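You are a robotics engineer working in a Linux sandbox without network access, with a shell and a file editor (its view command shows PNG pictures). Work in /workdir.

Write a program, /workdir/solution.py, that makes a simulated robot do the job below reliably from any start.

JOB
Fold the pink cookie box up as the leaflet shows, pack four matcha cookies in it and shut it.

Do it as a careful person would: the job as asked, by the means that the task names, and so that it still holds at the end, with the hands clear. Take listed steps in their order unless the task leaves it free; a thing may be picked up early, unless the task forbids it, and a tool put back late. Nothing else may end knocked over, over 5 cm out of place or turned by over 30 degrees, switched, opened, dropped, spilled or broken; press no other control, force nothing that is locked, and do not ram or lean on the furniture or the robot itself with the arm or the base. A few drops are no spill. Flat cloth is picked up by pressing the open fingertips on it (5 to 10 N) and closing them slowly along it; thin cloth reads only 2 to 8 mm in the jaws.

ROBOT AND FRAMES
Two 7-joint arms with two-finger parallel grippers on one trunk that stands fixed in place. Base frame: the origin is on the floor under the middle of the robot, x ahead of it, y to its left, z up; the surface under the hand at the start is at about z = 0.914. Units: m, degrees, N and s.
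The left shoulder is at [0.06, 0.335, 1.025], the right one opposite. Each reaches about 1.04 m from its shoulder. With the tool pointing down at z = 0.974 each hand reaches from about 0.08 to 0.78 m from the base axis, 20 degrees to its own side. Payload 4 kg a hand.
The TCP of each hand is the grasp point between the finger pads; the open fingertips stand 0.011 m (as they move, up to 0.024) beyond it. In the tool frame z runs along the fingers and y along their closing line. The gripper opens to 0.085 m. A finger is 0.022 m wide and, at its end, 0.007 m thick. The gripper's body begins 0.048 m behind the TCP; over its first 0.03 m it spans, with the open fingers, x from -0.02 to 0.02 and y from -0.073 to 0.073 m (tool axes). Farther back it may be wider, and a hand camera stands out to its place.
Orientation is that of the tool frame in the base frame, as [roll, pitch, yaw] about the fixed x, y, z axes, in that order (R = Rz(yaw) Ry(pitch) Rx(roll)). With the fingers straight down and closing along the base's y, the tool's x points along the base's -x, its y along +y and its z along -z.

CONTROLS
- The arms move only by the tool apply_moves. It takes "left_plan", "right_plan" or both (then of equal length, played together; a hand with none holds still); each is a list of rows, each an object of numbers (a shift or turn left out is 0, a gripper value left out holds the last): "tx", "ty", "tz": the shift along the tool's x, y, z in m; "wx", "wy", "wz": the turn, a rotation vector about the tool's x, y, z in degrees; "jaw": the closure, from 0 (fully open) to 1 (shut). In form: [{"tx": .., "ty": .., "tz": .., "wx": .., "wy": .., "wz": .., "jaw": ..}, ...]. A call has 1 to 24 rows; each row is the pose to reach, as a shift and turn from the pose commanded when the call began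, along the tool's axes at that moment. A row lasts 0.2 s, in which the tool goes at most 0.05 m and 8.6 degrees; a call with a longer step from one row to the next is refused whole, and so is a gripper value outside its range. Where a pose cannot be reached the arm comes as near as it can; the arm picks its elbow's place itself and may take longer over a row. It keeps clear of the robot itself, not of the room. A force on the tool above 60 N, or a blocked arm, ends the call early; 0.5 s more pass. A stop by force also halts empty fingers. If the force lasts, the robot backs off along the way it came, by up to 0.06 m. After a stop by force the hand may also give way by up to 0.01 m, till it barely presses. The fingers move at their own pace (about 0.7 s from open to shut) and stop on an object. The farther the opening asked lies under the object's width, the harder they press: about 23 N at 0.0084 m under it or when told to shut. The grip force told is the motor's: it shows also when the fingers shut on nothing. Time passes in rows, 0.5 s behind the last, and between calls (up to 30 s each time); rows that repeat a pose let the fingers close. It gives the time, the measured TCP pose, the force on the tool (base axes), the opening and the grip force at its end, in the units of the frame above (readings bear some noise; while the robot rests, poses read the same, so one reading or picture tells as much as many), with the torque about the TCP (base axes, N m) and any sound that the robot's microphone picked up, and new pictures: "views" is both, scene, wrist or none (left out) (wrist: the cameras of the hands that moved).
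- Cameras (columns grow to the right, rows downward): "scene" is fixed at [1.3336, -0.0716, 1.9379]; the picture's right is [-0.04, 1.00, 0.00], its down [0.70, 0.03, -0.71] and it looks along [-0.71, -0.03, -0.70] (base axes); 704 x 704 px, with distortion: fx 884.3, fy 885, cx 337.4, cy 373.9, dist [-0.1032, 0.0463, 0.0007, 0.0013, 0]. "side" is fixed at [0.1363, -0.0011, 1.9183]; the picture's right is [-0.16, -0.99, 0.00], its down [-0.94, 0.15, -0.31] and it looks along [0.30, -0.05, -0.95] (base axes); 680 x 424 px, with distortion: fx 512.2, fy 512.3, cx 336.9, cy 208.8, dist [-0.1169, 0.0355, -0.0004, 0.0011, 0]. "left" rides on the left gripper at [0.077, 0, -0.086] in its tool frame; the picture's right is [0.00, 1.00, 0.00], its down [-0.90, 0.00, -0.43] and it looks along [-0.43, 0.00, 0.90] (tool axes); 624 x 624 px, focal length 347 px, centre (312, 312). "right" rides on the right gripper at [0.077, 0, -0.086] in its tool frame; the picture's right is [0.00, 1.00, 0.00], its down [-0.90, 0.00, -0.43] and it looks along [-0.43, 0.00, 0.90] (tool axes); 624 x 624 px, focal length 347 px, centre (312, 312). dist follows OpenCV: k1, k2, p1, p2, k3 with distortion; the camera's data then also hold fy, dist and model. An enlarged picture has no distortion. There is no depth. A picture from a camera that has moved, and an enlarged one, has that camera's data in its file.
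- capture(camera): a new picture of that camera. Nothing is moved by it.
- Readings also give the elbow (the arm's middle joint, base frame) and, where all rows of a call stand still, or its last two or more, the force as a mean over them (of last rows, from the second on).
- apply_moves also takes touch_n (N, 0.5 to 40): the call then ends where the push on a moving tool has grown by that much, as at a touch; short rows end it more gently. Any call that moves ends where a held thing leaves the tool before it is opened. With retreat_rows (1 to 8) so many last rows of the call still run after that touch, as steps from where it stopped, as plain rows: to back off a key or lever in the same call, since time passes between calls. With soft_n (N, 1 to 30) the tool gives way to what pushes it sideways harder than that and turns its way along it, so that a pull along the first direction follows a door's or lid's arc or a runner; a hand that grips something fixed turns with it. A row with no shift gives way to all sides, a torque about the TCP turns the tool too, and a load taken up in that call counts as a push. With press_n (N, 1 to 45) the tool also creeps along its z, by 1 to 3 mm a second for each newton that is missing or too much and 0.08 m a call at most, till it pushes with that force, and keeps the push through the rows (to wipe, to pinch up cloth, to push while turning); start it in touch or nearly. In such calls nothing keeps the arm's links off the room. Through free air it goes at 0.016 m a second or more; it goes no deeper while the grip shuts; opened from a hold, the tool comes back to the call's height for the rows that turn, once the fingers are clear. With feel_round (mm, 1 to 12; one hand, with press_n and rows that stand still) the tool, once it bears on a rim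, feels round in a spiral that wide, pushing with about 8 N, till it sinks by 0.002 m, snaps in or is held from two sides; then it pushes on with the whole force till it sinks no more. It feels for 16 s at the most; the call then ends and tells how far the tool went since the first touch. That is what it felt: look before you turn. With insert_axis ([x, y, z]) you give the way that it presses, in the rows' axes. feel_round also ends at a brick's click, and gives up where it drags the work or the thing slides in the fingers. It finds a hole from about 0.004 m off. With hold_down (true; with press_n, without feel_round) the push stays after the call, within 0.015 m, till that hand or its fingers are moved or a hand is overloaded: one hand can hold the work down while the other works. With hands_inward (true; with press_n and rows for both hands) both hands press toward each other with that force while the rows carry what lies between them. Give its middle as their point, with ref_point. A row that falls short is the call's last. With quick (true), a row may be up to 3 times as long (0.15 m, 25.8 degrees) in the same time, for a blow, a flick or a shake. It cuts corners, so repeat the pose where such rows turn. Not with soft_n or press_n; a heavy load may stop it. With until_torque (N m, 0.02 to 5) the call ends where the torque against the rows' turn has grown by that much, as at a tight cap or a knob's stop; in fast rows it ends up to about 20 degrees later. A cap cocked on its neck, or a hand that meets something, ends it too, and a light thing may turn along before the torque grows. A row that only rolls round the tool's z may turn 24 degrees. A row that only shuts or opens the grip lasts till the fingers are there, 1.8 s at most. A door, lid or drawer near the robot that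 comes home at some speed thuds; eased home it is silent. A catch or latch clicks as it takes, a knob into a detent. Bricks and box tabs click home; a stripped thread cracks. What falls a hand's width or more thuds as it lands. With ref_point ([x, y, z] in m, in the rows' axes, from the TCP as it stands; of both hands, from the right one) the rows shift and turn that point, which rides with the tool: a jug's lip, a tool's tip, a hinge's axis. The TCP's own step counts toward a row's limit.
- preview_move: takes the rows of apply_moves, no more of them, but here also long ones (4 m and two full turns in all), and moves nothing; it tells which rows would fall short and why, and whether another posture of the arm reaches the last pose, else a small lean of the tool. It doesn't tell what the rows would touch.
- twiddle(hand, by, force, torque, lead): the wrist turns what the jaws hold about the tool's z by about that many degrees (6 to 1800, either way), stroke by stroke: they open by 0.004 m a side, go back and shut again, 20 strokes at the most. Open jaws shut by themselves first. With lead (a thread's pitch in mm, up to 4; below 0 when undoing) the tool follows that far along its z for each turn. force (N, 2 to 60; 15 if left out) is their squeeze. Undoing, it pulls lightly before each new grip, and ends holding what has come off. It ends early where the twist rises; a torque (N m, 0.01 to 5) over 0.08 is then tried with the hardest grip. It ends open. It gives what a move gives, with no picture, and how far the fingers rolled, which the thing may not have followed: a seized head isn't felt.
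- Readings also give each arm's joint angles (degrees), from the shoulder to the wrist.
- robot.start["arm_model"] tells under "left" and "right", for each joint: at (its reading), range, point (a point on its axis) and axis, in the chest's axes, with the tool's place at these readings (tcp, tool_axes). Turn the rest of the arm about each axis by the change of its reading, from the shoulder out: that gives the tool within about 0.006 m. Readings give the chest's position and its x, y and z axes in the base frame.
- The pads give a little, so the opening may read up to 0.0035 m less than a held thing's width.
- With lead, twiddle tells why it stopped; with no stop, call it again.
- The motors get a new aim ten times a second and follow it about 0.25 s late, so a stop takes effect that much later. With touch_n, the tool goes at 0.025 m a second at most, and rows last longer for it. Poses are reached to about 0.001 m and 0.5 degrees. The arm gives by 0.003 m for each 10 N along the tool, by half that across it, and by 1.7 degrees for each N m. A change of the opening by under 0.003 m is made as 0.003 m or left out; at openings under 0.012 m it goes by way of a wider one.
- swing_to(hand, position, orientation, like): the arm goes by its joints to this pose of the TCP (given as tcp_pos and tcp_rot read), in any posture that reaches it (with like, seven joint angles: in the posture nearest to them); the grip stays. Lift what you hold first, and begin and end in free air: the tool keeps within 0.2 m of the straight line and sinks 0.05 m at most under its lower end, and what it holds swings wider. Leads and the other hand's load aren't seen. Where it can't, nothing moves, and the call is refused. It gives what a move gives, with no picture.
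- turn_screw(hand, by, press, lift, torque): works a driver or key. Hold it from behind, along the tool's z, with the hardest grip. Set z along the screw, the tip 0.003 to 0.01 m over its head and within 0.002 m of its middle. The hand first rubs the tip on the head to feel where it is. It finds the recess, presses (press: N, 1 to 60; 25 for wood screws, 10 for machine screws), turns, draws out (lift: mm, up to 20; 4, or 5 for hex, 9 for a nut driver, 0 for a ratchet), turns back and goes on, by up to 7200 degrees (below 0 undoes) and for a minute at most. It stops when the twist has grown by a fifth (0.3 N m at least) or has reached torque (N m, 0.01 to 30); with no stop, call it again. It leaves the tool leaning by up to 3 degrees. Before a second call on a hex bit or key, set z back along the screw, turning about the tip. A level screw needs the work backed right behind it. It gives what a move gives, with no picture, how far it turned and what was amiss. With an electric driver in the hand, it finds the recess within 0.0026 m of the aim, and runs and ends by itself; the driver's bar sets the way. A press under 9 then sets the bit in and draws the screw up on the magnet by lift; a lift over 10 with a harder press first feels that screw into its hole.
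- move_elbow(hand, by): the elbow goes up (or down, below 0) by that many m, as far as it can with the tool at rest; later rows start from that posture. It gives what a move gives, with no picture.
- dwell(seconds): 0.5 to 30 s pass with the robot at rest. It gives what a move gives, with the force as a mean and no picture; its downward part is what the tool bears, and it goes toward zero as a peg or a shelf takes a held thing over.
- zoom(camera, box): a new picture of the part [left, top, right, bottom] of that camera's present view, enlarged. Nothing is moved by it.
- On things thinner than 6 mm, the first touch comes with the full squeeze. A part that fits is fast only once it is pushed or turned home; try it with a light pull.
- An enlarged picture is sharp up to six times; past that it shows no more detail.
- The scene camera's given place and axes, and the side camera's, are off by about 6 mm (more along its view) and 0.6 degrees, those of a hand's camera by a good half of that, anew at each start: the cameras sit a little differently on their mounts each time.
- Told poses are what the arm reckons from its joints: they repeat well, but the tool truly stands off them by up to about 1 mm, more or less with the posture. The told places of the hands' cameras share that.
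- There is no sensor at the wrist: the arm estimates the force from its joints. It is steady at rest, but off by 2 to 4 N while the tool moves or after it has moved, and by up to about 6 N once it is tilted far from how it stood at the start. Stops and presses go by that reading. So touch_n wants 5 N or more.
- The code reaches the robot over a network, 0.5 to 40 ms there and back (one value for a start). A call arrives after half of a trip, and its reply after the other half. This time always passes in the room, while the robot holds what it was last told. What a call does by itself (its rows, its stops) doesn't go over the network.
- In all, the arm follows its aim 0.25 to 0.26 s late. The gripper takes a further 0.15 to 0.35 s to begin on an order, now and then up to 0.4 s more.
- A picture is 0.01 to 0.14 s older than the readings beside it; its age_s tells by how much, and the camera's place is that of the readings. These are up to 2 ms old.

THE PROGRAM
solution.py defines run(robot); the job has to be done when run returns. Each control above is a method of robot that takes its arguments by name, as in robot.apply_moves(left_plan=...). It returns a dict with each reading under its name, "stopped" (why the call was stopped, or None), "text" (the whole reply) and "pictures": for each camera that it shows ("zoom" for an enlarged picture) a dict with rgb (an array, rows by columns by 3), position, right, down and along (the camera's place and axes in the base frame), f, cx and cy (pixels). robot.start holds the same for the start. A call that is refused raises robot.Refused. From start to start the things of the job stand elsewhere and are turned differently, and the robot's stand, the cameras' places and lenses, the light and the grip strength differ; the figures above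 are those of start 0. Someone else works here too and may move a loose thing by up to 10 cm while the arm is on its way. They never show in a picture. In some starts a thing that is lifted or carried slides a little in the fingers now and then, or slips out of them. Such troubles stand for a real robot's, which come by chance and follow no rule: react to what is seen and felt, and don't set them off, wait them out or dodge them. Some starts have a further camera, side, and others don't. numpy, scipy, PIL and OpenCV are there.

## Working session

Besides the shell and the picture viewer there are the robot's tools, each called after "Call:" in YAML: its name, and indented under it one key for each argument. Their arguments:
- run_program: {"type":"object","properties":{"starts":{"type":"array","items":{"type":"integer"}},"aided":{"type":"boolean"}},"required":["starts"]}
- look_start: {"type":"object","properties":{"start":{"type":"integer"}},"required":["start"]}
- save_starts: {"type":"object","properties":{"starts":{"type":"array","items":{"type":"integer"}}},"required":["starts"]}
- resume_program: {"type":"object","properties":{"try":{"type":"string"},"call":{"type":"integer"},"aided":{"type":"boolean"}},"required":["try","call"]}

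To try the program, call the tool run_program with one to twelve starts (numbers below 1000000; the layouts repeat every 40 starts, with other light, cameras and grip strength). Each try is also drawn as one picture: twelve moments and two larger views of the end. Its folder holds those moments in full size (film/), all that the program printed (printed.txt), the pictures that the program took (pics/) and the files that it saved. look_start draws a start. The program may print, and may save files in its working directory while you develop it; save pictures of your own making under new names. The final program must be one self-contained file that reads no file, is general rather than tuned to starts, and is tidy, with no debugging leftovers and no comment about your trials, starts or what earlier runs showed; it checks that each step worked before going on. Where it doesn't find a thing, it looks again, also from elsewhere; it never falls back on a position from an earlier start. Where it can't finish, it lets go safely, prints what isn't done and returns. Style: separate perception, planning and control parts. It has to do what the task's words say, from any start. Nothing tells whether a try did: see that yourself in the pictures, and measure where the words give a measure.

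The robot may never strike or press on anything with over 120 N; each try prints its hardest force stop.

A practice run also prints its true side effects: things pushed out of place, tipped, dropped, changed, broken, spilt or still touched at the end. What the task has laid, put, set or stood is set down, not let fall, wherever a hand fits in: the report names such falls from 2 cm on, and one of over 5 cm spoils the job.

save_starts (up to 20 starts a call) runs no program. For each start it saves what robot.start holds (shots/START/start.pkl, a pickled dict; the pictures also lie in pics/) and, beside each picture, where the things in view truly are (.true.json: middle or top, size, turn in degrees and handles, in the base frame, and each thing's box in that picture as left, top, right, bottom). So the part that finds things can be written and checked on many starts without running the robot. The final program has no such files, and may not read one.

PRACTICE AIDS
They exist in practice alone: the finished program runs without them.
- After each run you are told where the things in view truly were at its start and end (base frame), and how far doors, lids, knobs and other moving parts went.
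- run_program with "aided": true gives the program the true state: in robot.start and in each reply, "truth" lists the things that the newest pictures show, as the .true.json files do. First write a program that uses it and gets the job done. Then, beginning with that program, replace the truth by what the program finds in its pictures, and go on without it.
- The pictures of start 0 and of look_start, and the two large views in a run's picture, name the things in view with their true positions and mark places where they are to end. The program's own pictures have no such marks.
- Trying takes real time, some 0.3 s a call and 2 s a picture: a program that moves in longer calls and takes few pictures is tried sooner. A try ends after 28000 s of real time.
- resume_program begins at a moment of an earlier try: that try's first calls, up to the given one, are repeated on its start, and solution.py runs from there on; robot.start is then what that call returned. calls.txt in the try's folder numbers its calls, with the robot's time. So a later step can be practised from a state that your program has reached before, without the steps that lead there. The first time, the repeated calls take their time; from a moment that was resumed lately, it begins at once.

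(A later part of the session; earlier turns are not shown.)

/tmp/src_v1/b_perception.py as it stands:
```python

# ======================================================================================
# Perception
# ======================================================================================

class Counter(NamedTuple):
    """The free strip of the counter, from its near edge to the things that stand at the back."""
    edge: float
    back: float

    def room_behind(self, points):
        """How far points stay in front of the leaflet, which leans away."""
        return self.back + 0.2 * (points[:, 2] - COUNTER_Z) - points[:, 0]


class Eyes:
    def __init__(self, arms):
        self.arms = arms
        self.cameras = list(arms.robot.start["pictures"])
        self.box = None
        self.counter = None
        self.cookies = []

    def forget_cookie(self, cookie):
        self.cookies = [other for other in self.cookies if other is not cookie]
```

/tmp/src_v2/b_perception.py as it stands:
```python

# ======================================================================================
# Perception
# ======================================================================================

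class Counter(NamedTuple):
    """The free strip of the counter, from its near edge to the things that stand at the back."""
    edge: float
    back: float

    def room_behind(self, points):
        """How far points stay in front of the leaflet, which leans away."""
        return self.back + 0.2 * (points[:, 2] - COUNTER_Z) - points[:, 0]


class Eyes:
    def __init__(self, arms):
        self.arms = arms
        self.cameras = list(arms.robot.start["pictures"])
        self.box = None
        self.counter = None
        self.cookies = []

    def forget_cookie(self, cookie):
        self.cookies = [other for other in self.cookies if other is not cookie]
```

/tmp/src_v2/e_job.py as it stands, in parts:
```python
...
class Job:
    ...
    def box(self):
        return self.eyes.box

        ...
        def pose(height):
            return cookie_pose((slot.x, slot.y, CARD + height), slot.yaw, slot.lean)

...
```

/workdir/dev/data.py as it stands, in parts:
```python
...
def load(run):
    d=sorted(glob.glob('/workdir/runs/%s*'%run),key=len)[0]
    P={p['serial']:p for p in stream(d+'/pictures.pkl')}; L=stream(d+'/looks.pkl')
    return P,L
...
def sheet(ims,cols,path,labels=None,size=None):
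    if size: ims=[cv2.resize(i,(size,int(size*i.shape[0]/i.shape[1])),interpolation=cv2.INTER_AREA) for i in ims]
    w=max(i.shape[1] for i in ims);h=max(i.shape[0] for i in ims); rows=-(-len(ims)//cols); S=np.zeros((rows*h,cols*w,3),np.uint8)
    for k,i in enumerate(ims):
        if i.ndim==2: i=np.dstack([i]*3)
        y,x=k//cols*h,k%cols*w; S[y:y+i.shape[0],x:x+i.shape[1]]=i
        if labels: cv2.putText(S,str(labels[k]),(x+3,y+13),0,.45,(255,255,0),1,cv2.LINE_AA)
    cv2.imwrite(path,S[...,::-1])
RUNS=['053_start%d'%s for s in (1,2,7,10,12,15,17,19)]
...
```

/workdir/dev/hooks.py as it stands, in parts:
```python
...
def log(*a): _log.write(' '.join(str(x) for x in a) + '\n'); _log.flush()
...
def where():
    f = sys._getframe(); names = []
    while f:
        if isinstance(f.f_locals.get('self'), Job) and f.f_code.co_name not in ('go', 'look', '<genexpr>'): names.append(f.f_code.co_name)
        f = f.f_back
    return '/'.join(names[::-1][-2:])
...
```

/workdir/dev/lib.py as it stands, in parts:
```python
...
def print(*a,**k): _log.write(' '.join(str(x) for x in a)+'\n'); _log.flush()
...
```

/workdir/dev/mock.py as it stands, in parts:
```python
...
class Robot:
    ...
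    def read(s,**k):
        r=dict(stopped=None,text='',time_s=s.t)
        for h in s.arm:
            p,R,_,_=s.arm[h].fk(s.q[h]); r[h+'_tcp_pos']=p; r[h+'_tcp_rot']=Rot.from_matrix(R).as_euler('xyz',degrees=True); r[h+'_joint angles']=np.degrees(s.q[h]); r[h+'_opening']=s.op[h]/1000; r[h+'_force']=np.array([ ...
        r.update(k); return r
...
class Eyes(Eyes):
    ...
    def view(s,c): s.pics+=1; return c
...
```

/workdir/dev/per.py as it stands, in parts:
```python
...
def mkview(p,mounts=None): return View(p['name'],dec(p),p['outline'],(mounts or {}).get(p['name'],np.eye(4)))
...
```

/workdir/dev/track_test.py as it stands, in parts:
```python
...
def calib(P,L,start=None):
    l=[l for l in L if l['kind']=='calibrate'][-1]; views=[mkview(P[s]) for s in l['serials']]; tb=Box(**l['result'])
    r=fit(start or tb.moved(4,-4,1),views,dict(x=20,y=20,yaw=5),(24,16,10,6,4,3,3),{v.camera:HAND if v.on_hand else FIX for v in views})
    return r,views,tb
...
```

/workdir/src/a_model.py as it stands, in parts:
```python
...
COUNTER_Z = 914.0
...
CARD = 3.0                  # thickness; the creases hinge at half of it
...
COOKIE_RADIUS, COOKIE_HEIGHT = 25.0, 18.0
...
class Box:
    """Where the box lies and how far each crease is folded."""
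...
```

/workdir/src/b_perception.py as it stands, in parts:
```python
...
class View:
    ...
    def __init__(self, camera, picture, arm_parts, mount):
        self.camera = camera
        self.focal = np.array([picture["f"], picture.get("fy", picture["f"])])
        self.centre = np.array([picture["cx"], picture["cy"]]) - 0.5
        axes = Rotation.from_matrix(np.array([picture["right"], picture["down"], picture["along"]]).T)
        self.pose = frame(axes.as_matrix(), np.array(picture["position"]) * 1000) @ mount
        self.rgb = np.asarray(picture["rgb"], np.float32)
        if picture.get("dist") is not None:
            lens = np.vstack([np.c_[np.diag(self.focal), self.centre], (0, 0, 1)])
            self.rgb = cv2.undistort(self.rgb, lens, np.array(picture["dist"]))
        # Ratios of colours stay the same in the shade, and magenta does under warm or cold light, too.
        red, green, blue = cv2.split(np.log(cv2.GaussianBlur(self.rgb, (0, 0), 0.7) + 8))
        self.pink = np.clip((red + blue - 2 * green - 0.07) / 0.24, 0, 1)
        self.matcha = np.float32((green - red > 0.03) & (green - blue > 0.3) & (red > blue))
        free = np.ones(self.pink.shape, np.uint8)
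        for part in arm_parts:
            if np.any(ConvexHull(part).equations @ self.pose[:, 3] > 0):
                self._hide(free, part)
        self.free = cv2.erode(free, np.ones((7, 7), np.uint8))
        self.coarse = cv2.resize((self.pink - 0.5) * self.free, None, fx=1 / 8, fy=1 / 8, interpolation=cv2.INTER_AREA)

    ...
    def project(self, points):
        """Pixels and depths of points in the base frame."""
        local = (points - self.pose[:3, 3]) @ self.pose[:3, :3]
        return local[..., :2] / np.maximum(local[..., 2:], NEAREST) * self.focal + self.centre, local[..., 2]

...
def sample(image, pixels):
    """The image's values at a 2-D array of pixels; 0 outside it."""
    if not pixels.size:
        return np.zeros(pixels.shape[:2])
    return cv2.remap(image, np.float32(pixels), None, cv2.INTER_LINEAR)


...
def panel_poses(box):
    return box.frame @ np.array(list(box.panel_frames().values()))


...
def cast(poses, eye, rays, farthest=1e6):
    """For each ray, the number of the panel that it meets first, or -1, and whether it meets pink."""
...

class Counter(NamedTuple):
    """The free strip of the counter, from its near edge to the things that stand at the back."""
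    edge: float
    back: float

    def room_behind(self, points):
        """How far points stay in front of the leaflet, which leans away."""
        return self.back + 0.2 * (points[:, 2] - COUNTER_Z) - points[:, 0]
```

```bash
cd /workdir && cat build.sh dev/hooks.py dev/oracle.py dev/data.py dev/per.py dev/track_test.py dev/seq.py dev/seqstat.py dev/showfit.py
```

```text
#!/bin/bash
# build.sh final | dev | oracle [extra file]
cd /workdir
case $1 in
 final) cat src/*.py > solution.py;;
 dev) cat src/*.py dev/hooks.py dev/watch.py $2 > solution.py;;
 oracle) cat src/*.py dev/hooks.py dev/oracle.py $2 > solution.py;;
esac
python3 -m py_compile solution.py && wc -l solution.py


# ---------------- development hooks ----------------
import sys, pickle, time, traceback
_log = open('log.txt', 'w')
def log(*a): _log.write(' '.join(str(x) for x in a) + '\n'); _log.flush()
def short(n): return n.replace(' wing','wg').replace('near','n').replace('far','f') if 'wing' in n else ''.join(w[0] for w in n.split()) if ' ' in n else n
EDGES = {(445,-122):300,(653,-160):450,(612,-110):450,(488,-47):350,(518,-110):350,(512,-203):350,(480,-193):350,(417,-109):300,(527,-97):350,(465,-210):250,(591,-133):450,(479,-3):300,(483,-129):250,(503,-89):350,(635,-144):400,(606,-231):400,(530,-106):400,(535,-112):300,(496,-177):300,(535,-197):350}
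PIVOT = {'near side':(-76.5,0),'far side':(76.5,0),'back wall':(0,-81.6),'front wall':(0,81.6),'lid':(0,-131.6),'flap':(0,-284.6),'wall top':(0,131.6),'inner wall':(0,138.2)}
def tname(n):
    n = n.replace('pink cookie box', '').strip().replace('right', 'near').replace('left', 'far').replace('lid wing', 'wing').replace('lid flap', 'flap')
    return n or 'base'
def true_box(things, prior):
    T = {tname(t['name']): t for t in things if 'pink' in t['name']}
    folds = {n: float(t['now']) for n, t in T.items() if 'now' in t}
    box = (prior or Box(0, 0, 0)).folded(folds)
    if 'base' in T and box.tipped and 'back wall' not in folds: box = box.folded({'back wall': T['base']['tilt']})
    F = box.panel_frames(); A = []; B = []
    for n, t in T.items():
        if n in PIVOT and n not in ('flap', 'inner wall', 'wall top') or n == 'flap' and box['lid'] < 8 and 'lid' in folds and 'back wall' in folds:
            A.append(apply(F[n], (*PIVOT[n], 1.5))[:2]); B.append(np.array(t['pivot'][:2]) * 1000)
        if n == 'base': A.append(apply(F[n], (0, 0, 1.5))[:2]); B.append(np.array(t['centre'][:2]) * 1000)
    if not A: return None, folds
    A = np.array(A); B = np.array(B); a = A - A.mean(0); b = B - B.mean(0)
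    yaws = [np.degrees(np.arctan2(*(-np.array(T[n]['axis'][:2]))[::-1])) for n in ('back wall', 'lid', 'flap') if n in T and False]
    y0 = T['base']['yaw'] % 360 - 180 if 'base' in T else box.yaw
    w = (a * a).sum(); yaw = np.degrees(np.arctan2((a[:, 0] * b[:, 1] - a[:, 1] * b[:, 0]).sum(), (a * b).sum())) if w > 1 else y0
    yaw = (yaw * w + y0 * 3000) / (w + 3000)
    o = B.mean(0) - turn((0, 0, yaw))[:2, :2] @ A.mean(0)
    return replace(box, x=o[0], y=o[1], yaw=yaw), folds
def where():
    f = sys._getframe(); names = []
    while f:
        if isinstance(f.f_locals.get('self'), Job) and f.f_code.co_name not in ('go', 'look', '<genexpr>'): names.append(f.f_code.co_name)
        f = f.f_back
    return '/'.join(names[::-1][-2:])
def describe(box, names=None):
    return '(%.1f %.1f %.1f) ' % (box.x, box.y, box.yaw) + ' '.join('%s=%.0f' % (short(n), v) for n, v in box.folds.items() if (n in names if names is not None else abs(v) > .5))
_note0 = Arms._note
def _note(self, reply):
    _note0(self, reply)
    extra = [l[:150] for l in reply['text'].split('\n') if 'out of reach' in l or 'stopped' in l or 'short' in l]
    if extra or reply.get('heard'): log('   !', '%.0f' % reply['time_s'], where(), reply.get('heard') or '', *extra)
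    f = max(np.linalg.norm(reply[h + '_force']) for h in (LEFT, RIGHT))
    _trace.write(repr((round(reply['time_s'], 1), where(), [(np.round(self.tip(h), 1).tolist(), np.round(self.force(h), 1).tolist(), round(self.opening(h), 1) + 1j * round(reply[h + '_grip_force'], 1), np.round(self.angles(h)).astype(int).tolist()) for h in (LEFT, RIGHT)])) + '\n'); _trace.flush()
Arms._note = _note; _trace = open('trace.txt', 'w')
_picture0 = Arms.picture
def _picture(self, camera):
    r = self.robot.capture(camera=camera); p = r['pictures'][camera]
    p['truth'] = r.get('truth') or []; p['name'] = camera; p['outline'] = self.outline(); p['serial'] = _picture.n = getattr(_picture, 'n', 0) + 1
    p['reading'] = {k: v for k, v in self.reading.items() if k.startswith(('left_', 'right_', 'time'))}
    pickle.dump({**p, 'rgb': cv2.imencode('.png', np.asarray(p['rgb']))[1]}, _pics); _pics.flush()
    return p
Arms.picture = _picture; _pics = open('pictures.pkl', 'wb'); _looks = open('looks.pkl', 'wb')
def record(kind, eyes, pictures, prior, extra=None):
    pickle.dump(dict(kind=kind, where=where(), serials=[p['serial'] for p in pictures], prior=prior and vars(prior), result=eyes.box and vars(eyes.box), extra=extra, t=eyes.arms.reading['time_s']), _looks); _looks.flush()
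def things_of(pictures): return [t for p in pictures for t in p['truth']]
class Eyes(Eyes):
    def view(self, camera): return self.arms.picture(camera)
    def find_blank(self, views):
        self.box = true_box(things_of(views), None)[0]; record('find', self, views, None)
        if not hasattr(self, 'first'): self.first = self.box
        return self.box is not None
    def calibrate(self, views):
        prior = self.box; self.box = true_box(things_of(views), prior)[0]; record('calibrate', self, views, prior); log('survey', describe(self.box)); return True
    def measure_counter(self, views):
        e = min(EDGES.items(), key=lambda kv: np.hypot(kv[0][0] - self.first.x, kv[0][1] - self.first.y))[1]; self.counter = Counter(e, e + 370)
    def spot_cookies(self, views):
        for t in things_of(views):
            if t['name'] == 'matcha cookie':
                c = np.array([*t['centre'][:2], t['foot_top_z'][0]]) * 1000
                self.cookies = [o for o in self.cookies if np.linalg.norm(o - c) > 40] + [c]
        self.cookies = self.cookies[-4:]
        record('cookies', self, views, self.box, [c.tolist() for c in self.cookies]); log('cookies', where(), [np.round(apply(inverse(self.box.frame), c)).astype(int).tolist() for c in self.cookies])
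    def track(self, views, unsure):
        prior = self.box; box, folds = true_box(things_of(views), prior)
        if box is None or any(n not in folds for n in unsure) and len(views) < 3: return False
        self.box = box; record('track', self, views, prior, unsure)
        ch = [n for n in box.folds if n in unsure or abs(box[n] - prior[n]) > 2.5]
        log('%.0f' % self.arms.reading['time_s'], where(), describe(box, ch), *['%s?' % n for n in unsure if n not in folds]); return True
import sys,pickle,glob,numpy as np,cv2
sys.path.insert(0,'/workdir')
def stream(path):
    out=[];f=open(path,'rb')
    while True:
        try: out.append(pickle.load(f))
        except (EOFError,pickle.UnpicklingError): return out
def load(run):
    d=sorted(glob.glob('/workdir/runs/%s*'%run),key=len)[0]
    P={p['serial']:p for p in stream(d+'/pictures.pkl')}; L=stream(d+'/looks.pkl')
    return P,L
def dec(p):
    if p['rgb'].ndim<3: p=dict(p,rgb=cv2.imdecode(p['rgb'],1))
    return p
def sheet(ims,cols,path,labels=None,size=None):
    if size: ims=[cv2.resize(i,(size,int(size*i.shape[0]/i.shape[1])),interpolation=cv2.INTER_AREA) for i in ims]
    w=max(i.shape[1] for i in ims);h=max(i.shape[0] for i in ims); rows=-(-len(ims)//cols); S=np.zeros((rows*h,cols*w,3),np.uint8)
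    for k,i in enumerate(ims):
        if i.ndim==2: i=np.dstack([i]*3)
        y,x=k//cols*h,k%cols*w; S[y:y+i.shape[0],x:x+i.shape[1]]=i
        if labels: cv2.putText(S,str(labels[k]),(x+3,y+13),0,.45,(255,255,0),1,cv2.LINE_AA)
    cv2.imwrite(path,S[...,::-1])
RUNS=['053_start%d'%s for s in (1,2,7,10,12,15,17,19)]
RUNS2=['045_start%d'%s for s in (9,11,14,6)]+['034_start0']
import sys,os,time
os.environ['OMP_NUM_THREADS']='1'; os.environ['OPENBLAS_NUM_THREADS']='1'
sys.path.insert(0,'/workdir/dev')
from data import *
cv2.setNumThreads(1)
exec(compile(open('/workdir/src/a_model.py').read(),'/workdir/src/a_model.py','exec'))
exec(compile(open('/workdir/src/b_perception.py').read(),'/workdir/src/b_perception.py','exec'))
exec(compile(open('/workdir/src/c_plan.py').read(),'/workdir/src/c_plan.py','exec'))
def mkview(p,mounts=None): return View(p['name'],dec(p),p['outline'],(mounts or {}).get(p['name'],np.eye(4)))
def short(n): return n.replace(' wing','wg').replace('near','n').replace('far','f') if 'wing' in n else ''.join(w[0] for w in n.split()) if ' ' in n else n
def overlay(view,box,reach=4,zoom=1):
    im=np.clip(view.rgb*np.where(view.free>0,1,.55)[...,None]*1.25,0,255).astype(np.uint8)
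    im[(view.free==0),2]+=25
    im=cv2.resize(im,None,fx=zoom,fy=zoom,interpolation=cv2.INTER_CUBIC)
    c=contour(panel_poses(box),view)
    if len(c.rims):
        d,s=find_edges(view,c,reach)
        for p,n,dd,ss in zip(c.pixels,c.normals,d,s):
            col=(0,255,0) if ss>.45 and abs(dd)<1.5 else (255,255,0) if ss>.45 else (0,200,255)
            cv2.circle(im,tuple(np.int32(np.round(((p+.5)*zoom-.5)*16))),20,col,-1,cv2.LINE_AA,4)
    return im
exec(open('/workdir/dev/per.py').read())
HAND=np.array([3,3,3,.35,.35,.35]); FIX=np.array([6,6,10,.6,.6,.6])
def calib(P,L,start=None):
    l=[l for l in L if l['kind']=='calibrate'][-1]; views=[mkview(P[s]) for s in l['serials']]; tb=Box(**l['result'])
    r=fit(start or tb.moved(4,-4,1),views,dict(x=20,y=20,yaw=5),(24,16,10,6,4,3,3),{v.camera:HAND if v.on_hand else FIX for v in views})
    return r,views,tb
if __name__=='__main__':
  for run in RUNS+RUNS2:
    P,L=load(run); t=time.time()
    l=[l for l in L if l['kind']=='find'][-1]; tb=Box(**l['result']); views=[mkview(P[s]) for s in l['serials']]
    b=search_place(Box(530,-120,0),views,210); t1=time.time(); r0=fit(b,views,dict(x=10,y=10,yaw=3),(14,8,4),{v.camera:HAND if v.on_hand else FIX for v in views})
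    print(run,'find %.1fs'%(t1-t),'%.1f %.1f %.1f'%(b.x-tb.x,b.y-tb.y,b.yaw-tb.yaw),'%.1f %.1f %.1f'%(r0.box.x-tb.x,r0.box.y-tb.y,r0.box.yaw-tb.yaw),r0.matched,r0.expected)
    t=time.time(); r,views,tb=calib(P,L,r0.box)
    print('   %.1fs'%(time.time()-t),'err %.2f %.2f %.2f'%(r.box.x-tb.x,r.box.y-tb.y,r.box.yaw-tb.yaw),np.round(r.matched/(r.expected+1),2),np.round(list(r.doubt.values()),2))
__name__='x'; exec(open('/workdir/dev/track_test.py').read())
import pickle
def tfolds(P,l):
    def tname(n): return n.replace('pink cookie box', '').strip().replace('right', 'near').replace('left', 'far').replace('lid wing', 'wing').replace('lid flap', 'flap')
    return {tname(t['name']):t['now'] for s in l['serials'] for t in P[s]['truth'] if 'pink' in t['name'] and 'now' in t}
def sequence(run,only_hand=False,verbose=True):
    P,L=load(run); r,_,tb=calib(P,L); M=r.mounts; box=replace(r.box,folds={}); last=tb; out=[]
    for l in L:
        if l['kind']!='track': continue
        pr=Box(**l['prior']); tb=Box(**l['result'])
        box=box.moved(pr.x-last.x,pr.y-last.y,pr.yaw-last.yaw).folded({n:v for n,v in pr.folds.items() if abs(v-last[n])>1e-6 or n in l['extra']}); box=replace(box,tipped=pr.tipped); last=tb
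        views=[mkview(P[s],M) for s in (l['serials'][:1] if only_hand else l['serials'][:2])]
        changed=[n for n in l['extra'] if n not in('wall top','inner wall')]
        t=time.time(); prior=box; f=follow_box(box,views,changed); box=f.box; t=time.time()-t
        T=tfolds(P,l)
        out.append(dict(run=run,l=l,f=f._replace(views=None),tb=tb,T=T,t=t,prior=prior,M=M,changed=changed))
        if verbose: print(line(out[-1]))
    return out
def line(o):
    f,tb,l,T=o['f'],o['tb'],o['l'],o['T']; b=f.box
    return '%3d %-26s %4.1f %4.1f %4.1f | %s %s d %.1f %.1f %.1f | %s'%(l['serials'][0],l['where'][-26:],b.x-tb.x,b.y-tb.y,b.yaw-tb.yaw,f.matched,f.expected,f.doubt['x'],f.doubt['y'],f.doubt['yaw'],
      ' '.join('%s%s=%.0f/%s~%.0f'%('*'*(n in o['changed']),short(n),b[n],'%.0f'%T[n] if n in T else '?',f.doubt.get(n,0)) for n in PANELS if n in o['changed'] or n in T and abs(T[n]-b[n])>3.5))
if sys.argv[1:] and sys.argv[1]!='all': sequence(sys.argv[1],len(sys.argv)>2)
elif sys.argv[1:]:
    pickle.dump([{**o,'f':o['f']._asdict()|{'box':vars(o['f'].box)},'tb':vars(o['tb']),'prior':vars(o['prior']),'line':line(o)} for run in RUNS+RUNS2 for o in sequence(run,len(sys.argv)>2,False)],open('/tmp/seq%s.pkl'%''.join(sys.argv[2:]),'wb'))
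import pickle,sys,numpy as np
for f in sys.argv[1:]:
    O=pickle.load(open(f,'rb')); print(f,len(O),'time',np.percentile([o['t'] for o in O],[50,99]).round(2))
    E=np.array([[o['f']['box'][k]-o['tb'][k] for k in('x','y','yaw')] for o in O]); print('mean',E.mean(0).round(2),'std',E.std(0).round(2))
    for o,e in zip(O,E):
        b=o['f']['box']['folds']; sh=o['f']['matched'][0]/(o['f']['expected'][0]+1)
        if np.abs(e[:2]).max()>3.6 or any(abs(b[n]-o['T'][n])>6 for n in o['changed'] if n in o['T']) or sh<.6 and o['f']['expected'][0]>10: print(o['run'][2:].replace('start',''),o['line'][:150])
import sys; args=sys.argv[1:]; del sys.argv[1:]
exec(open('/workdir/dev/seq.py').read())
O=pickle.load(open('/tmp/seq.pkl','rb')); ims=[];lab=[];cache={}
for a in args:
    run,s,*k=a.split(','); run='0%s_start%s'%tuple(run.split('_')); s=int(s)
    if run not in cache: cache[run]=load(run)[0]
    o=[o for o in O if o['run']==run and s in o['l']['serials']][0]
    v=mkview(cache[run][s],o['M']); b=Box(**(o['tb'] if k else o['f']['box'])); im=overlay(v,b)
    ims.append(im[:470] if v.on_hand else im[120:590,40:664]); lab.append(a)
sheet(ims,3,'/tmp/a.png',lab)
```

```bash
cd /workdir; ls runs | tail -30; cat > /tmp/c1.py <<'E'
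exec(open('/workdir/dev/per.py').read())
for run in RUNS[:2]:
    P,L=load(run)
    for l in L:
        if l['kind']=='cookies': print(run,l['where'],l['serials'],[P[s]['name'] for s in l['serials']],np.round(l['extra']).astype(int).tolist())
E
python3 /tmp/c1.py
```

```text
036_start9
037_start9
038_start9
039_start9
040_start9
041_start9
042_start9
043_start9
044_start9
045_start1
045_start11
045_start14
045_start15
045_start6
045_start9
046_start9
047_start9
048_start9
049_start9
050_start9
051_start9
052_start9
053_start1
053_start10
053_start12
053_start15
053_start17
053_start19
053_start2
053_start7
053_start1 survey [5, 6, 7, 8, 9, 10, 11, 12] ['right', 'right', 'right', 'left', 'left', 'left', 'scene', 'side'] [[581, 132, 914], [702, 186, 914], [664, 105, 914], [508, 127, 914]]
053_start1 pack_cookies/look_for_cookies [74, 75] ['left', 'scene'] [[581, 132, 914], [702, 186, 914], [664, 105, 914], [508, 127, 914]]
053_start1 pick_cookie/look_for_cookies [76] ['left'] [[581, 132, 914], [702, 186, 914], [664, 105, 914], [508, 127, 914]]
053_start1 pack_cookies/look_for_cookies [77, 78] ['left', 'scene'] [[581, 132, 914], [702, 185, 914], [664, 105, 914], [508, 127, 914]]
053_start1 pick_cookie/look_for_cookies [79] ['left'] [[581, 132, 914], [702, 185, 914], [664, 105, 914], [508, 127, 914]]
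053_start1 pack_cookies/look_for_cookies [80, 81] ['left', 'scene'] [[581, 132, 914], [703, 183, 914], [664, 105, 914], [508, 127, 914]]
053_start1 pick_cookie/look_for_cookies [82] ['left'] [[581, 132, 914], [703, 183, 914], [664, 105, 914], [508, 127, 914]]
053_start1 pack_cookies/look_for_cookies [84, 85] ['left', 'scene'] [[577, -142, 917], [508, 127, 914], [664, 105, 914], [581, 132, 914]]
053_start1 pick_cookie/look_for_cookies [86] ['left'] [[577, -142, 917], [508, 127, 914], [664, 105, 914], [581, 132, 914]]
053_start1 pack_cookies/look_for_cookies [88, 89] ['left', 'scene'] [[577, -142, 917], [519, -144, 917], [508, 127, 914], [581, 132, 914]]
053_start1 pick_cookie/look_for_cookies [90] ['left'] [[577, -142, 917], [519, -144, 917], [508, 127, 914], [581, 132, 914]]
053_start1 pack_cookies/look_for_cookies [92, 93] ['left', 'scene'] [[577, -142, 917], [519, -144, 917], [575, -88, 917], [508, 127, 914]]
053_start1 pick_cookie/look_for_cookies [94] ['left'] [[577, -142, 917], [519, -144, 917], [575, -88, 917], [508, 127, 914]]
053_start1 pack_cookies/look_for_cookies [96, 97] ['left', 'scene'] [[577, -142, 917], [519, -144, 917], [575, -88, 917], [519, -86, 917]]
053_start2 survey [5, 6, 7, 8, 9, 10, 11, 12] ['right', 'right', 'right', 'left', 'left', 'left', 'scene', 'side'] [[668, 205, 914], [517, 119, 914], [589, 159, 914], [737, 122, 914]]
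053_start2 pack_cookies/look_for_cookies [74, 75] ['left', 'scene'] [[668, 205, 914], [517, 119, 914], [589, 159, 914], [737, 122, 914]]
053_start2 pick_cookie/look_for_cookies [76] ['left'] [[668, 205, 914], [517, 119, 914], [589, 159, 914], [737, 122, 914]]
053_start2 pack_cookies/look_for_cookies [78, 79] ['left', 'scene'] [[574, -121, 917], [517, 119, 914], [589, 159, 914], [668, 205, 914]]
053_start2 pick_cookie/look_for_cookies [80] ['left'] [[574, -121, 917], [517, 119, 914], [589, 159, 914], [668, 205, 914]]
053_start2 pack_cookies/look_for_cookies [82, 83] ['left', 'scene'] [[574, -121, 917], [520, -123, 917], [589, 159, 914], [517, 119, 914]]
053_start2 pick_cookie/look_for_cookies [84] ['left'] [[574, -121, 917], [520, -123, 917], [589, 159, 914], [517, 119, 914]]
053_start2 pack_cookies/look_for_cookies [86, 87] ['left', 'scene'] [[574, -121, 917], [520, -123, 917], [574, -66, 917], [517, 119, 914]]
053_start2 pick_cookie/look_for_cookies [88] ['left'] [[574, -121, 917], [520, -123, 917], [574, -66, 917], [517, 119, 914]]
053_start2 pack_cookies/look_for_cookies [90, 91] ['left', 'scene'] [[574, -121, 917], [520, -123, 917], [574, -66, 917], [518, -65, 917]]
```

```bash
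cd /workdir && cat > /tmp/c2.py <<'E'
exec(open('/workdir/dev/per.py').read())
ims=[]
for run in RUNS[:6]:
    P,L=load(run)
    C=[l for l in L if l['kind']=='cookies']
    for s in (C[-1]['serials'][0],):
        v=mkview(P[s]); r,g,b=cv2.split(np.log(cv2.GaussianBlur(v.rgb,(0,0),.7)+8))
        m=r+b-2*g
        crop=np.s_[130:440,160:470]
        ims+=[np.uint8(np.clip(v.rgb[crop]*1.2,0,255)), np.uint8(np.clip(128-m[crop]*200,0,255)), np.uint8(np.clip(128+(g-b)[crop]*200,0,255)),np.uint8(np.clip(128+(g-r)[crop]*400,0,255))]
sheet(ims,8,'/tmp/a.png',size=230)
E
python3 /tmp/c2.py
```

```text
(no output)
```

View /tmp/a.png

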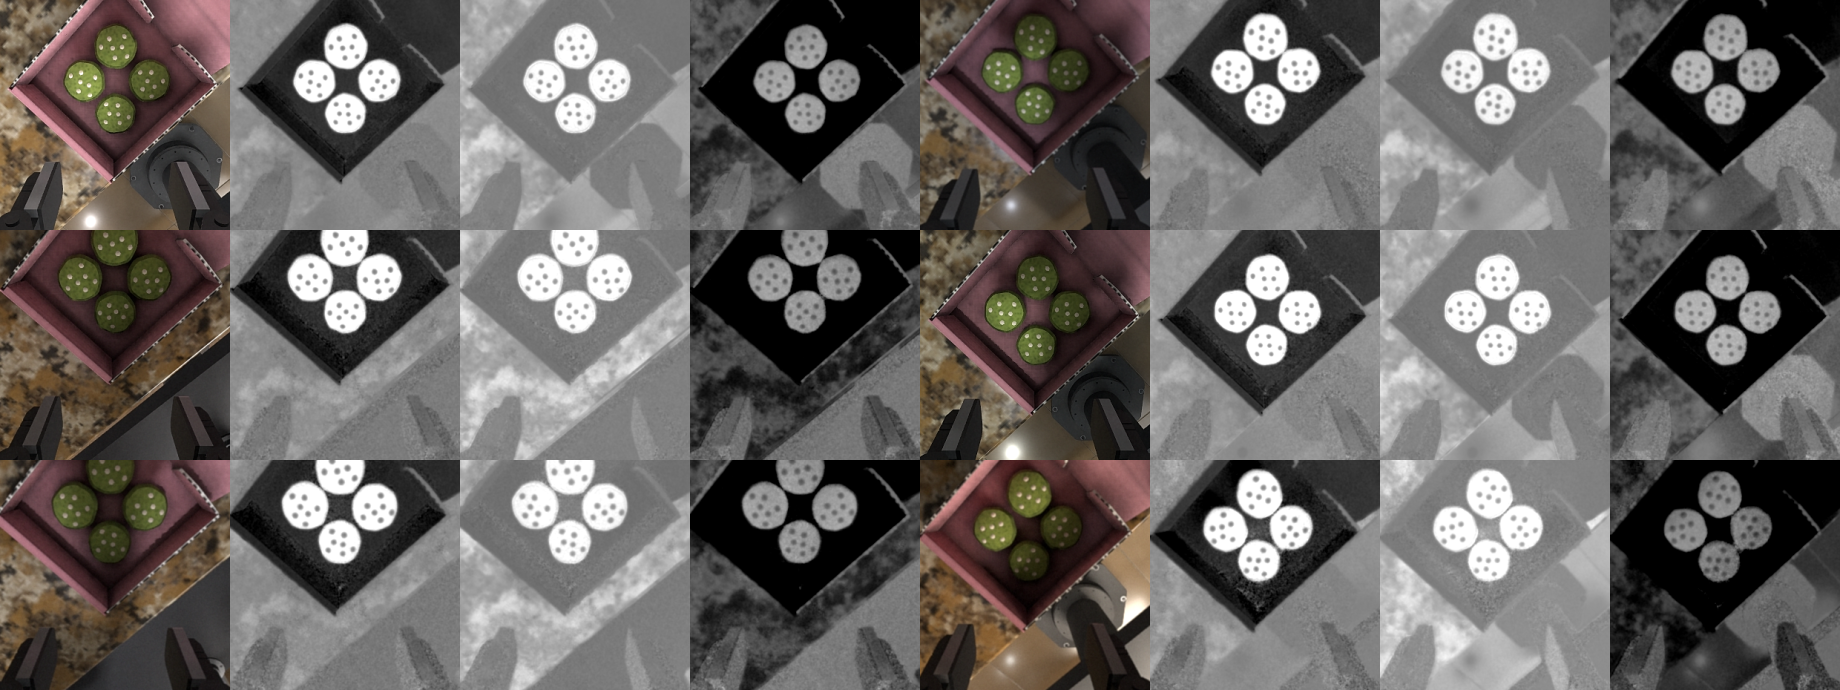

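```bash
cd /workdir && cat > /tmp/c3.py <<'E'
__name__='x';exec(open('/workdir/dev/track_test.py').read())
from itertools import combinations
CELL=2.5; XS=np.arange(150,1000,CELL); YS=np.arange(-500,550,CELL)
def above(view,image,h):
    g=np.stack(np.meshgrid(XS,YS,COUNTER_Z+h,indexing='ij'),-1)[:,:,0]
    p,d=view.project(g); p[d<NEAREST]=-9
    return sample(image,p)
ims=[];lab=[]
E={1:450,2:450,7:300,10:450,12:250,15:400,17:300,19:350,9:250,11:300,14:400,6:350,0:300}
for run in RUNS:
    P,L=load(run); r,_,tb=calib(P,L)
    T=[];S=[]
    for v in r.views:
        g=above(v,np.log(v.rgb.sum(2)+20),0); s=cv2.erode(above(v,v.free,0),np.ones((9,9)))
        T.append((cv2.GaussianBlur(g,(0,0),1)-cv2.GaussianBlur(g,(0,0),3))*s);S.append(s)
    num=0;den=1e-9
    for i,j in combinations(range(len(T)),2):
        num=num+2*T[i]*T[j]; den=den+(T[i]**2+T[j]**2)*S[i]*S[j]
    n=cv2.GaussianBlur(num,(0,0),3)/(cv2.GaussianBlur(den,(0,0),3)+1e-5)
    im=np.dstack([np.uint8(np.clip(n*200+40,0,255))]*3); e=E[int(run.split('start')[1])]
    for x in (e,e+370): im[int((x-150)/CELL),::4]=(255,0,0)
    ims.append(im);lab.append(run)
    if run==RUNS[0] or run==RUNS[4]: ims.append(np.uint8(np.clip(np.dstack([above(r.views[5],r.views[5].rgb[...,k].copy(),0) for k in range(3)]),0,255)));lab.append('')
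sheet(ims,4,'/tmp/a.png',lab)
E
python3 /tmp/c3.py; python3 - <<'E'
import json,glob,collections
c=collections.Counter()
for s in range(20):
    n=set(); k=0
    for f in glob.glob('/workdir/shots/%d/pics/*.true.json'%s):
        d=json.load(open(f)); d=d if isinstance(d,list) else d.get('things',d)
        k=max(k,sum('cookie'==t['name'].split()[-1] for t in d)); n|={t['name'] for t in d if 'pink' not in t['name']}
    c.update(n); print(k,end=' ')
print(c)
E
```

```text
4 4 4 4 4 4 4 4 4 4 4 4 4 4 4 4 4 4 4 4 Counter({'matcha cookie': 20, 'white rose': 4})
```

View /tmp/a.png

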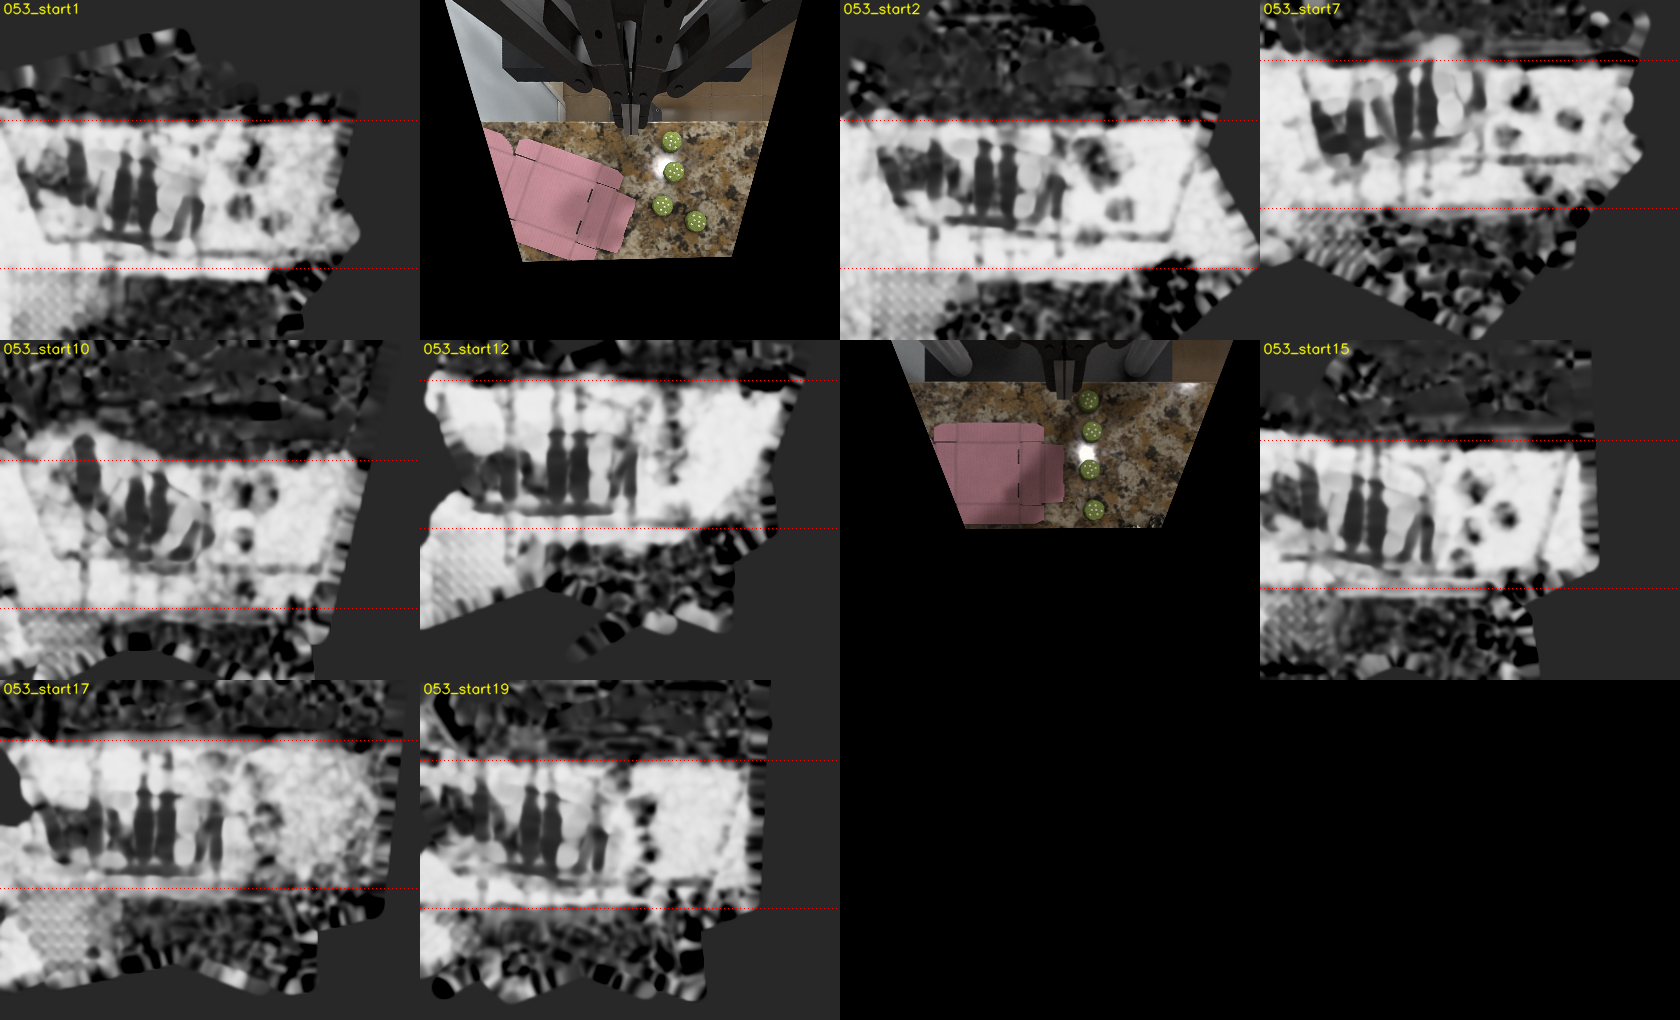

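```bash
cd /workdir && cat ed2.py; python3 - <<'E'
import re
p='/workdir/src/b_perception.py'; s=open(p).read()
s=s.replace('''        self.pink = np.clip((red + blue - 2 * green - 0.07) / 0.24, 0, 1)
        self.matcha = np.float32((green - red > 0.03) & (green - blue > 0.3) & (red > blue))
''','''        magenta = red + blue - 2 * green
        self.pink = np.clip((magenta - 0.07) / 0.24, 0, 1)
        self.matcha = np.clip((-magenta - 0.25) / 0.2, 0, 1) * (red > blue) * (green > red - 0.1)
''')
i=s.index('class Counter(NamedTuple):')
s=s[:i]+'''# ---- The counter and the cookies, as seen from above

CELL = 2.5
GRID = np.stack(np.meshgrid(np.arange(150, 1000, CELL), np.arange(-450, 550, CELL), COUNTER_Z, indexing="ij"), -1)[:, :, 0]


def from_above(view, image, height=0.0):
    """A view's image, laid out on a plane over the counter."""
    return sample(image, view.project(GRID + (0, 0, height))[0])


def blurred(image, width):
    return cv2.GaussianBlur(image, (0, 0), width / CELL)


class Counter(NamedTuple):
    """The free strip of the counter, from its near edge to the things that stand at the back."""
    edge: float
    back: float

    def room_behind(self, points):
        """How far points stay in front of the leaflet, which leans away."""
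        return self.back + 0.2 * (points[:, 2] - COUNTER_Z) - points[:, 0]


def find_counter(views, box):
    """The strip beside the box in which the views show the same pattern at the counter's height."""
    patterns, seen = [], []
    for view in views:
        grey = from_above(view, np.log(view.rgb.sum(axis=2) + 20))
        seen.append(cv2.erode(from_above(view, view.free), np.ones((13, 13))))
        patterns.append((blurred(grey, 2.5) - blurred(grey, 7.5)) * seen[-1])
    own = np.square(patterns).sum(axis=0)
    shared = blurred(np.sum(patterns, axis=0) ** 2 - own, 5) / (blurred(own * (np.sum(seen, axis=0) - 1), 5) + 1e-5)
    beside = np.abs(GRID[0, :, 1] - box.y - 220) < 130
    total = np.cumsum(shared[:, beside].mean(axis=1) - 0.35)
    xs = GRID[:, 0, 0]
    return Counter(xs[np.argmin(np.where(xs < box.x - 80, total, np.inf))],
                   xs[np.argmax(np.where(xs > box.x + 80, total, -np.inf))])


def find_cookies(views, box):
    """The feet of the cookies in the views, and a map of where one would have been seen."""
    def round_mean(image, inner, outer):
        distance = np.hypot(*np.mgrid[-14:15, -14:15]) * CELL
        weights = np.clip(np.minimum(outer - distance, distance - inner) / CELL + 0.5, 0, 1)
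        return cv2.filter2D(image, -1, weights / weights.sum())

    poses, green, seen = panel_poses(box), np.zeros(GRID.shape[:2]), np.zeros(GRID.shape[:2])
    middles = GRID[::2, ::2].reshape(-1, 3) + (0, 0, CARD + COOKIE_HEIGHT / 2)
    near_box = np.linalg.norm(middles[:, :2] - (box.x, box.y), axis=1) < 350
    for view in views:
        hidden = np.zeros(len(middles), bool)
        hidden[near_box] = cast(poses, view.pose[:3, 3], middles[near_box] - view.pose[:3, 3], 1)[0] >= 0
        shown = ~np.kron(hidden.reshape(GRID[::2, ::2].shape[:2]), np.ones((2, 2), bool))
        shown = shown * from_above(view, view.free, COOKIE_HEIGHT / 2) * (1.0 if view.on_hand else 0.25)
        # A cookie's footprint is what looks green both at its foot and at its top.
        matcha = np.minimum(*[from_above(view, view.matcha, height) for height in (3, COOKIE_HEIGHT - 4)])
        green += shown * cv2.morphologyEx(matcha, cv2.MORPH_CLOSE, np.ones((3, 3)))
        seen += shown
    green, seen = green / (seen + 1e-6), np.float64(seen > 0)
    inside, around = (round_mean(green, *ring) / (round_mean(seen, *ring) + 0.02)
                      for ring in ((-CELL, COOKIE_RADIUS - 1), (COOKIE_RADIUS, COOKIE_RADIUS + 8)))
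    covered = round_mean(seen, -CELL, COOKIE_RADIUS) > 0.6
    score = (inside - around) * covered
    feet = []
    while score.max() > 0.55:
        distance = np.linalg.norm(GRID - GRID.reshape(-1, 3)[score.argmax()], axis=2)
        weights = np.maximum(score - score.max() + 0.12, 0) * (distance < 12)
        foot = np.tensordot(weights, GRID, 2) / weights.sum()
        on_card = cast(poses, foot + (0, 0, 2 * CARD), np.array([(0.0, 0.0, -1.0)]))[0][0] >= 0
        feet.append(foot + (0, 0, CARD * on_card))
        score[distance < 1.6 * COOKIE_RADIUS] = 0
    return feet, covered
'''
open(p,'w').write(s)
E
cat > /tmp/c4.py <<'E'
__name__='x';exec(open('/workdir/dev/track_test.py').read())
E={1:450,2:450,7:300,10:450,12:250,15:400,17:300,19:350,9:250,11:300,14:400,6:350,0:300}
ERR=[]
for run in RUNS+RUNS2:
    P,L=load(run); r,_,tb=calib(P,L); t=time.time(); c=find_counter(r.views,r.box); e=E[int(run.split('start')[1])]
    print(run,'counter',c.edge-e,c.back-e,'%.1fs'%(time.time()-t))
    for l in L:
        if l['kind']!='cookies': continue
        views=[mkview(P[s],r.mounts) for s in l['serials']]; t=time.time()
        F,cov=find_cookies(views,Box(**l['result'])); T=np.array(l['extra']); t=time.time()-t
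        T2=[np.array([*th['centre'][:2],th['foot_top_z'][0]])*1000 for s in l['serials'] for th in P[s]['truth'] if th['name']=='matcha cookie']
        errs=[min(((f-c) for c in T2),key=np.linalg.norm,default=np.ones(3)*99) for f in F]
        miss=[c for c in T if cov[int((c[0]-150)/CELL),int((c[1]+450)/CELL)] and not any(np.linalg.norm(c-f)<10 for f in F)]
        ERR+=[(l['where'][:4],*e) for e in errs]
        if miss or any(np.linalg.norm(e)>3.5 for e in errs) or l['where']=='survey' and len(F)!=4: print('  ',l['where'][:12],l['serials'][0],'%.2fs'%t,len(F),np.round([e for e in errs if np.linalg.norm(e)>3.5],1).tolist(),'miss',np.round(miss).tolist())
for k in ('surv','pack','pick'):
    A=np.array([e[1:] for e in ERR if e[0]==k and np.linalg.norm(e[1:])<15]); print(k,len(A),A.mean(0).round(2),A.std(0).round(2))
print(t)
E
python3 /tmp/c4.py
```

```text
def sub(p,pairs):
    s=open(p).read()
    for a,b in pairs:
        assert a in s,(p,a)
        s=s.replace(a,b)
    open(p,'w').write(s)
def between(p,a,b,new):
    s=open(p).read(); i=s.index(a); j=s.index(b,i) if b else len(s)
    open(p,'w').write(s[:i]+new+s[j:])
053_start1 counter 5.0 395.0 0.1s
053_start2 counter 7.5 402.5 0.1s
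   pick_cookie/ 80 0.07s 2 [[4.2, 1.6, 0.0]] miss []
053_start7 counter 12.5 382.5 0.1s
   pick_cookie/ 87 0.06s 3 [[-1.1, 4.2, 0.0]] miss []
053_start10 counter 2.5 377.5 0.1s
   pick_cookie/ 80 0.06s 2 [[8.2, 1.7, 0.0]] miss []
053_start12 counter 5.0 410.0 0.1s
   pack_cookies 76 0.10s 4 [[-0.0, 5.2, 0.0]] miss []
   pack_cookies 80 0.09s 4 [[0.3, 4.7, 0.0]] miss []
   pick_cookie/ 82 0.06s 2 [[14.0, -3.1, 0.0]] miss []
053_start15 counter 17.5 390.0 0.1s
   pick_cookie/ 83 0.06s 2 [[3.8, -0.3, 0.0], [-2.8, -4.9, -0.0]] miss []
   pack_cookies 84 0.09s 4 [[3.4, 1.4, 0.0], [-3.9, -0.7, -0.0]] miss []
   pick_cookie/ 86 0.06s 2 [[3.4, 1.1, 0.0]] miss []
053_start17 counter -2.5 362.5 0.1s
   pack_cookies 77 0.10s 4 [[16.9, -1.7, 0.0]] miss []
   pick_cookie/ 79 0.06s 2 [[2.7, -3.2, 0.0]] miss []
   pick_cookie/ 83 0.06s 2 [[2.8, 2.3, 0.0]] miss []
053_start19 counter 5.0 362.5 0.1s
   pick_cookie/ 88 0.06s 1 [[-5.3, -0.2, -0.0]] miss []
   pack_cookies 89 0.10s 3 [[-3.6, -0.6, 0.0]] miss [[509.0, -181.0, 917.0]]
045_start9 counter -10.0 367.5 0.2s
   survey 5 0.26s 4 [[3.6, 0.4, 0.0]] miss []
045_start11 counter 12.5 360.0 0.2s
045_start14 counter 2.5 390.0 0.2s
045_start6 counter 7.5 390.0 0.1s
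034_start0 counter 10.0 387.5 0.2s
surv 52 [ 0.57 -0.68 -0.  ] [1.42 0.85 0.  ]
pack 173 [ 0.24 -0.09  0.  ] [1.31 1.13 0.  ]
pick 60 [ 1.55 -0.16 -0.  ] [2.42 1.55 0.  ]
0.30039525032043457
```

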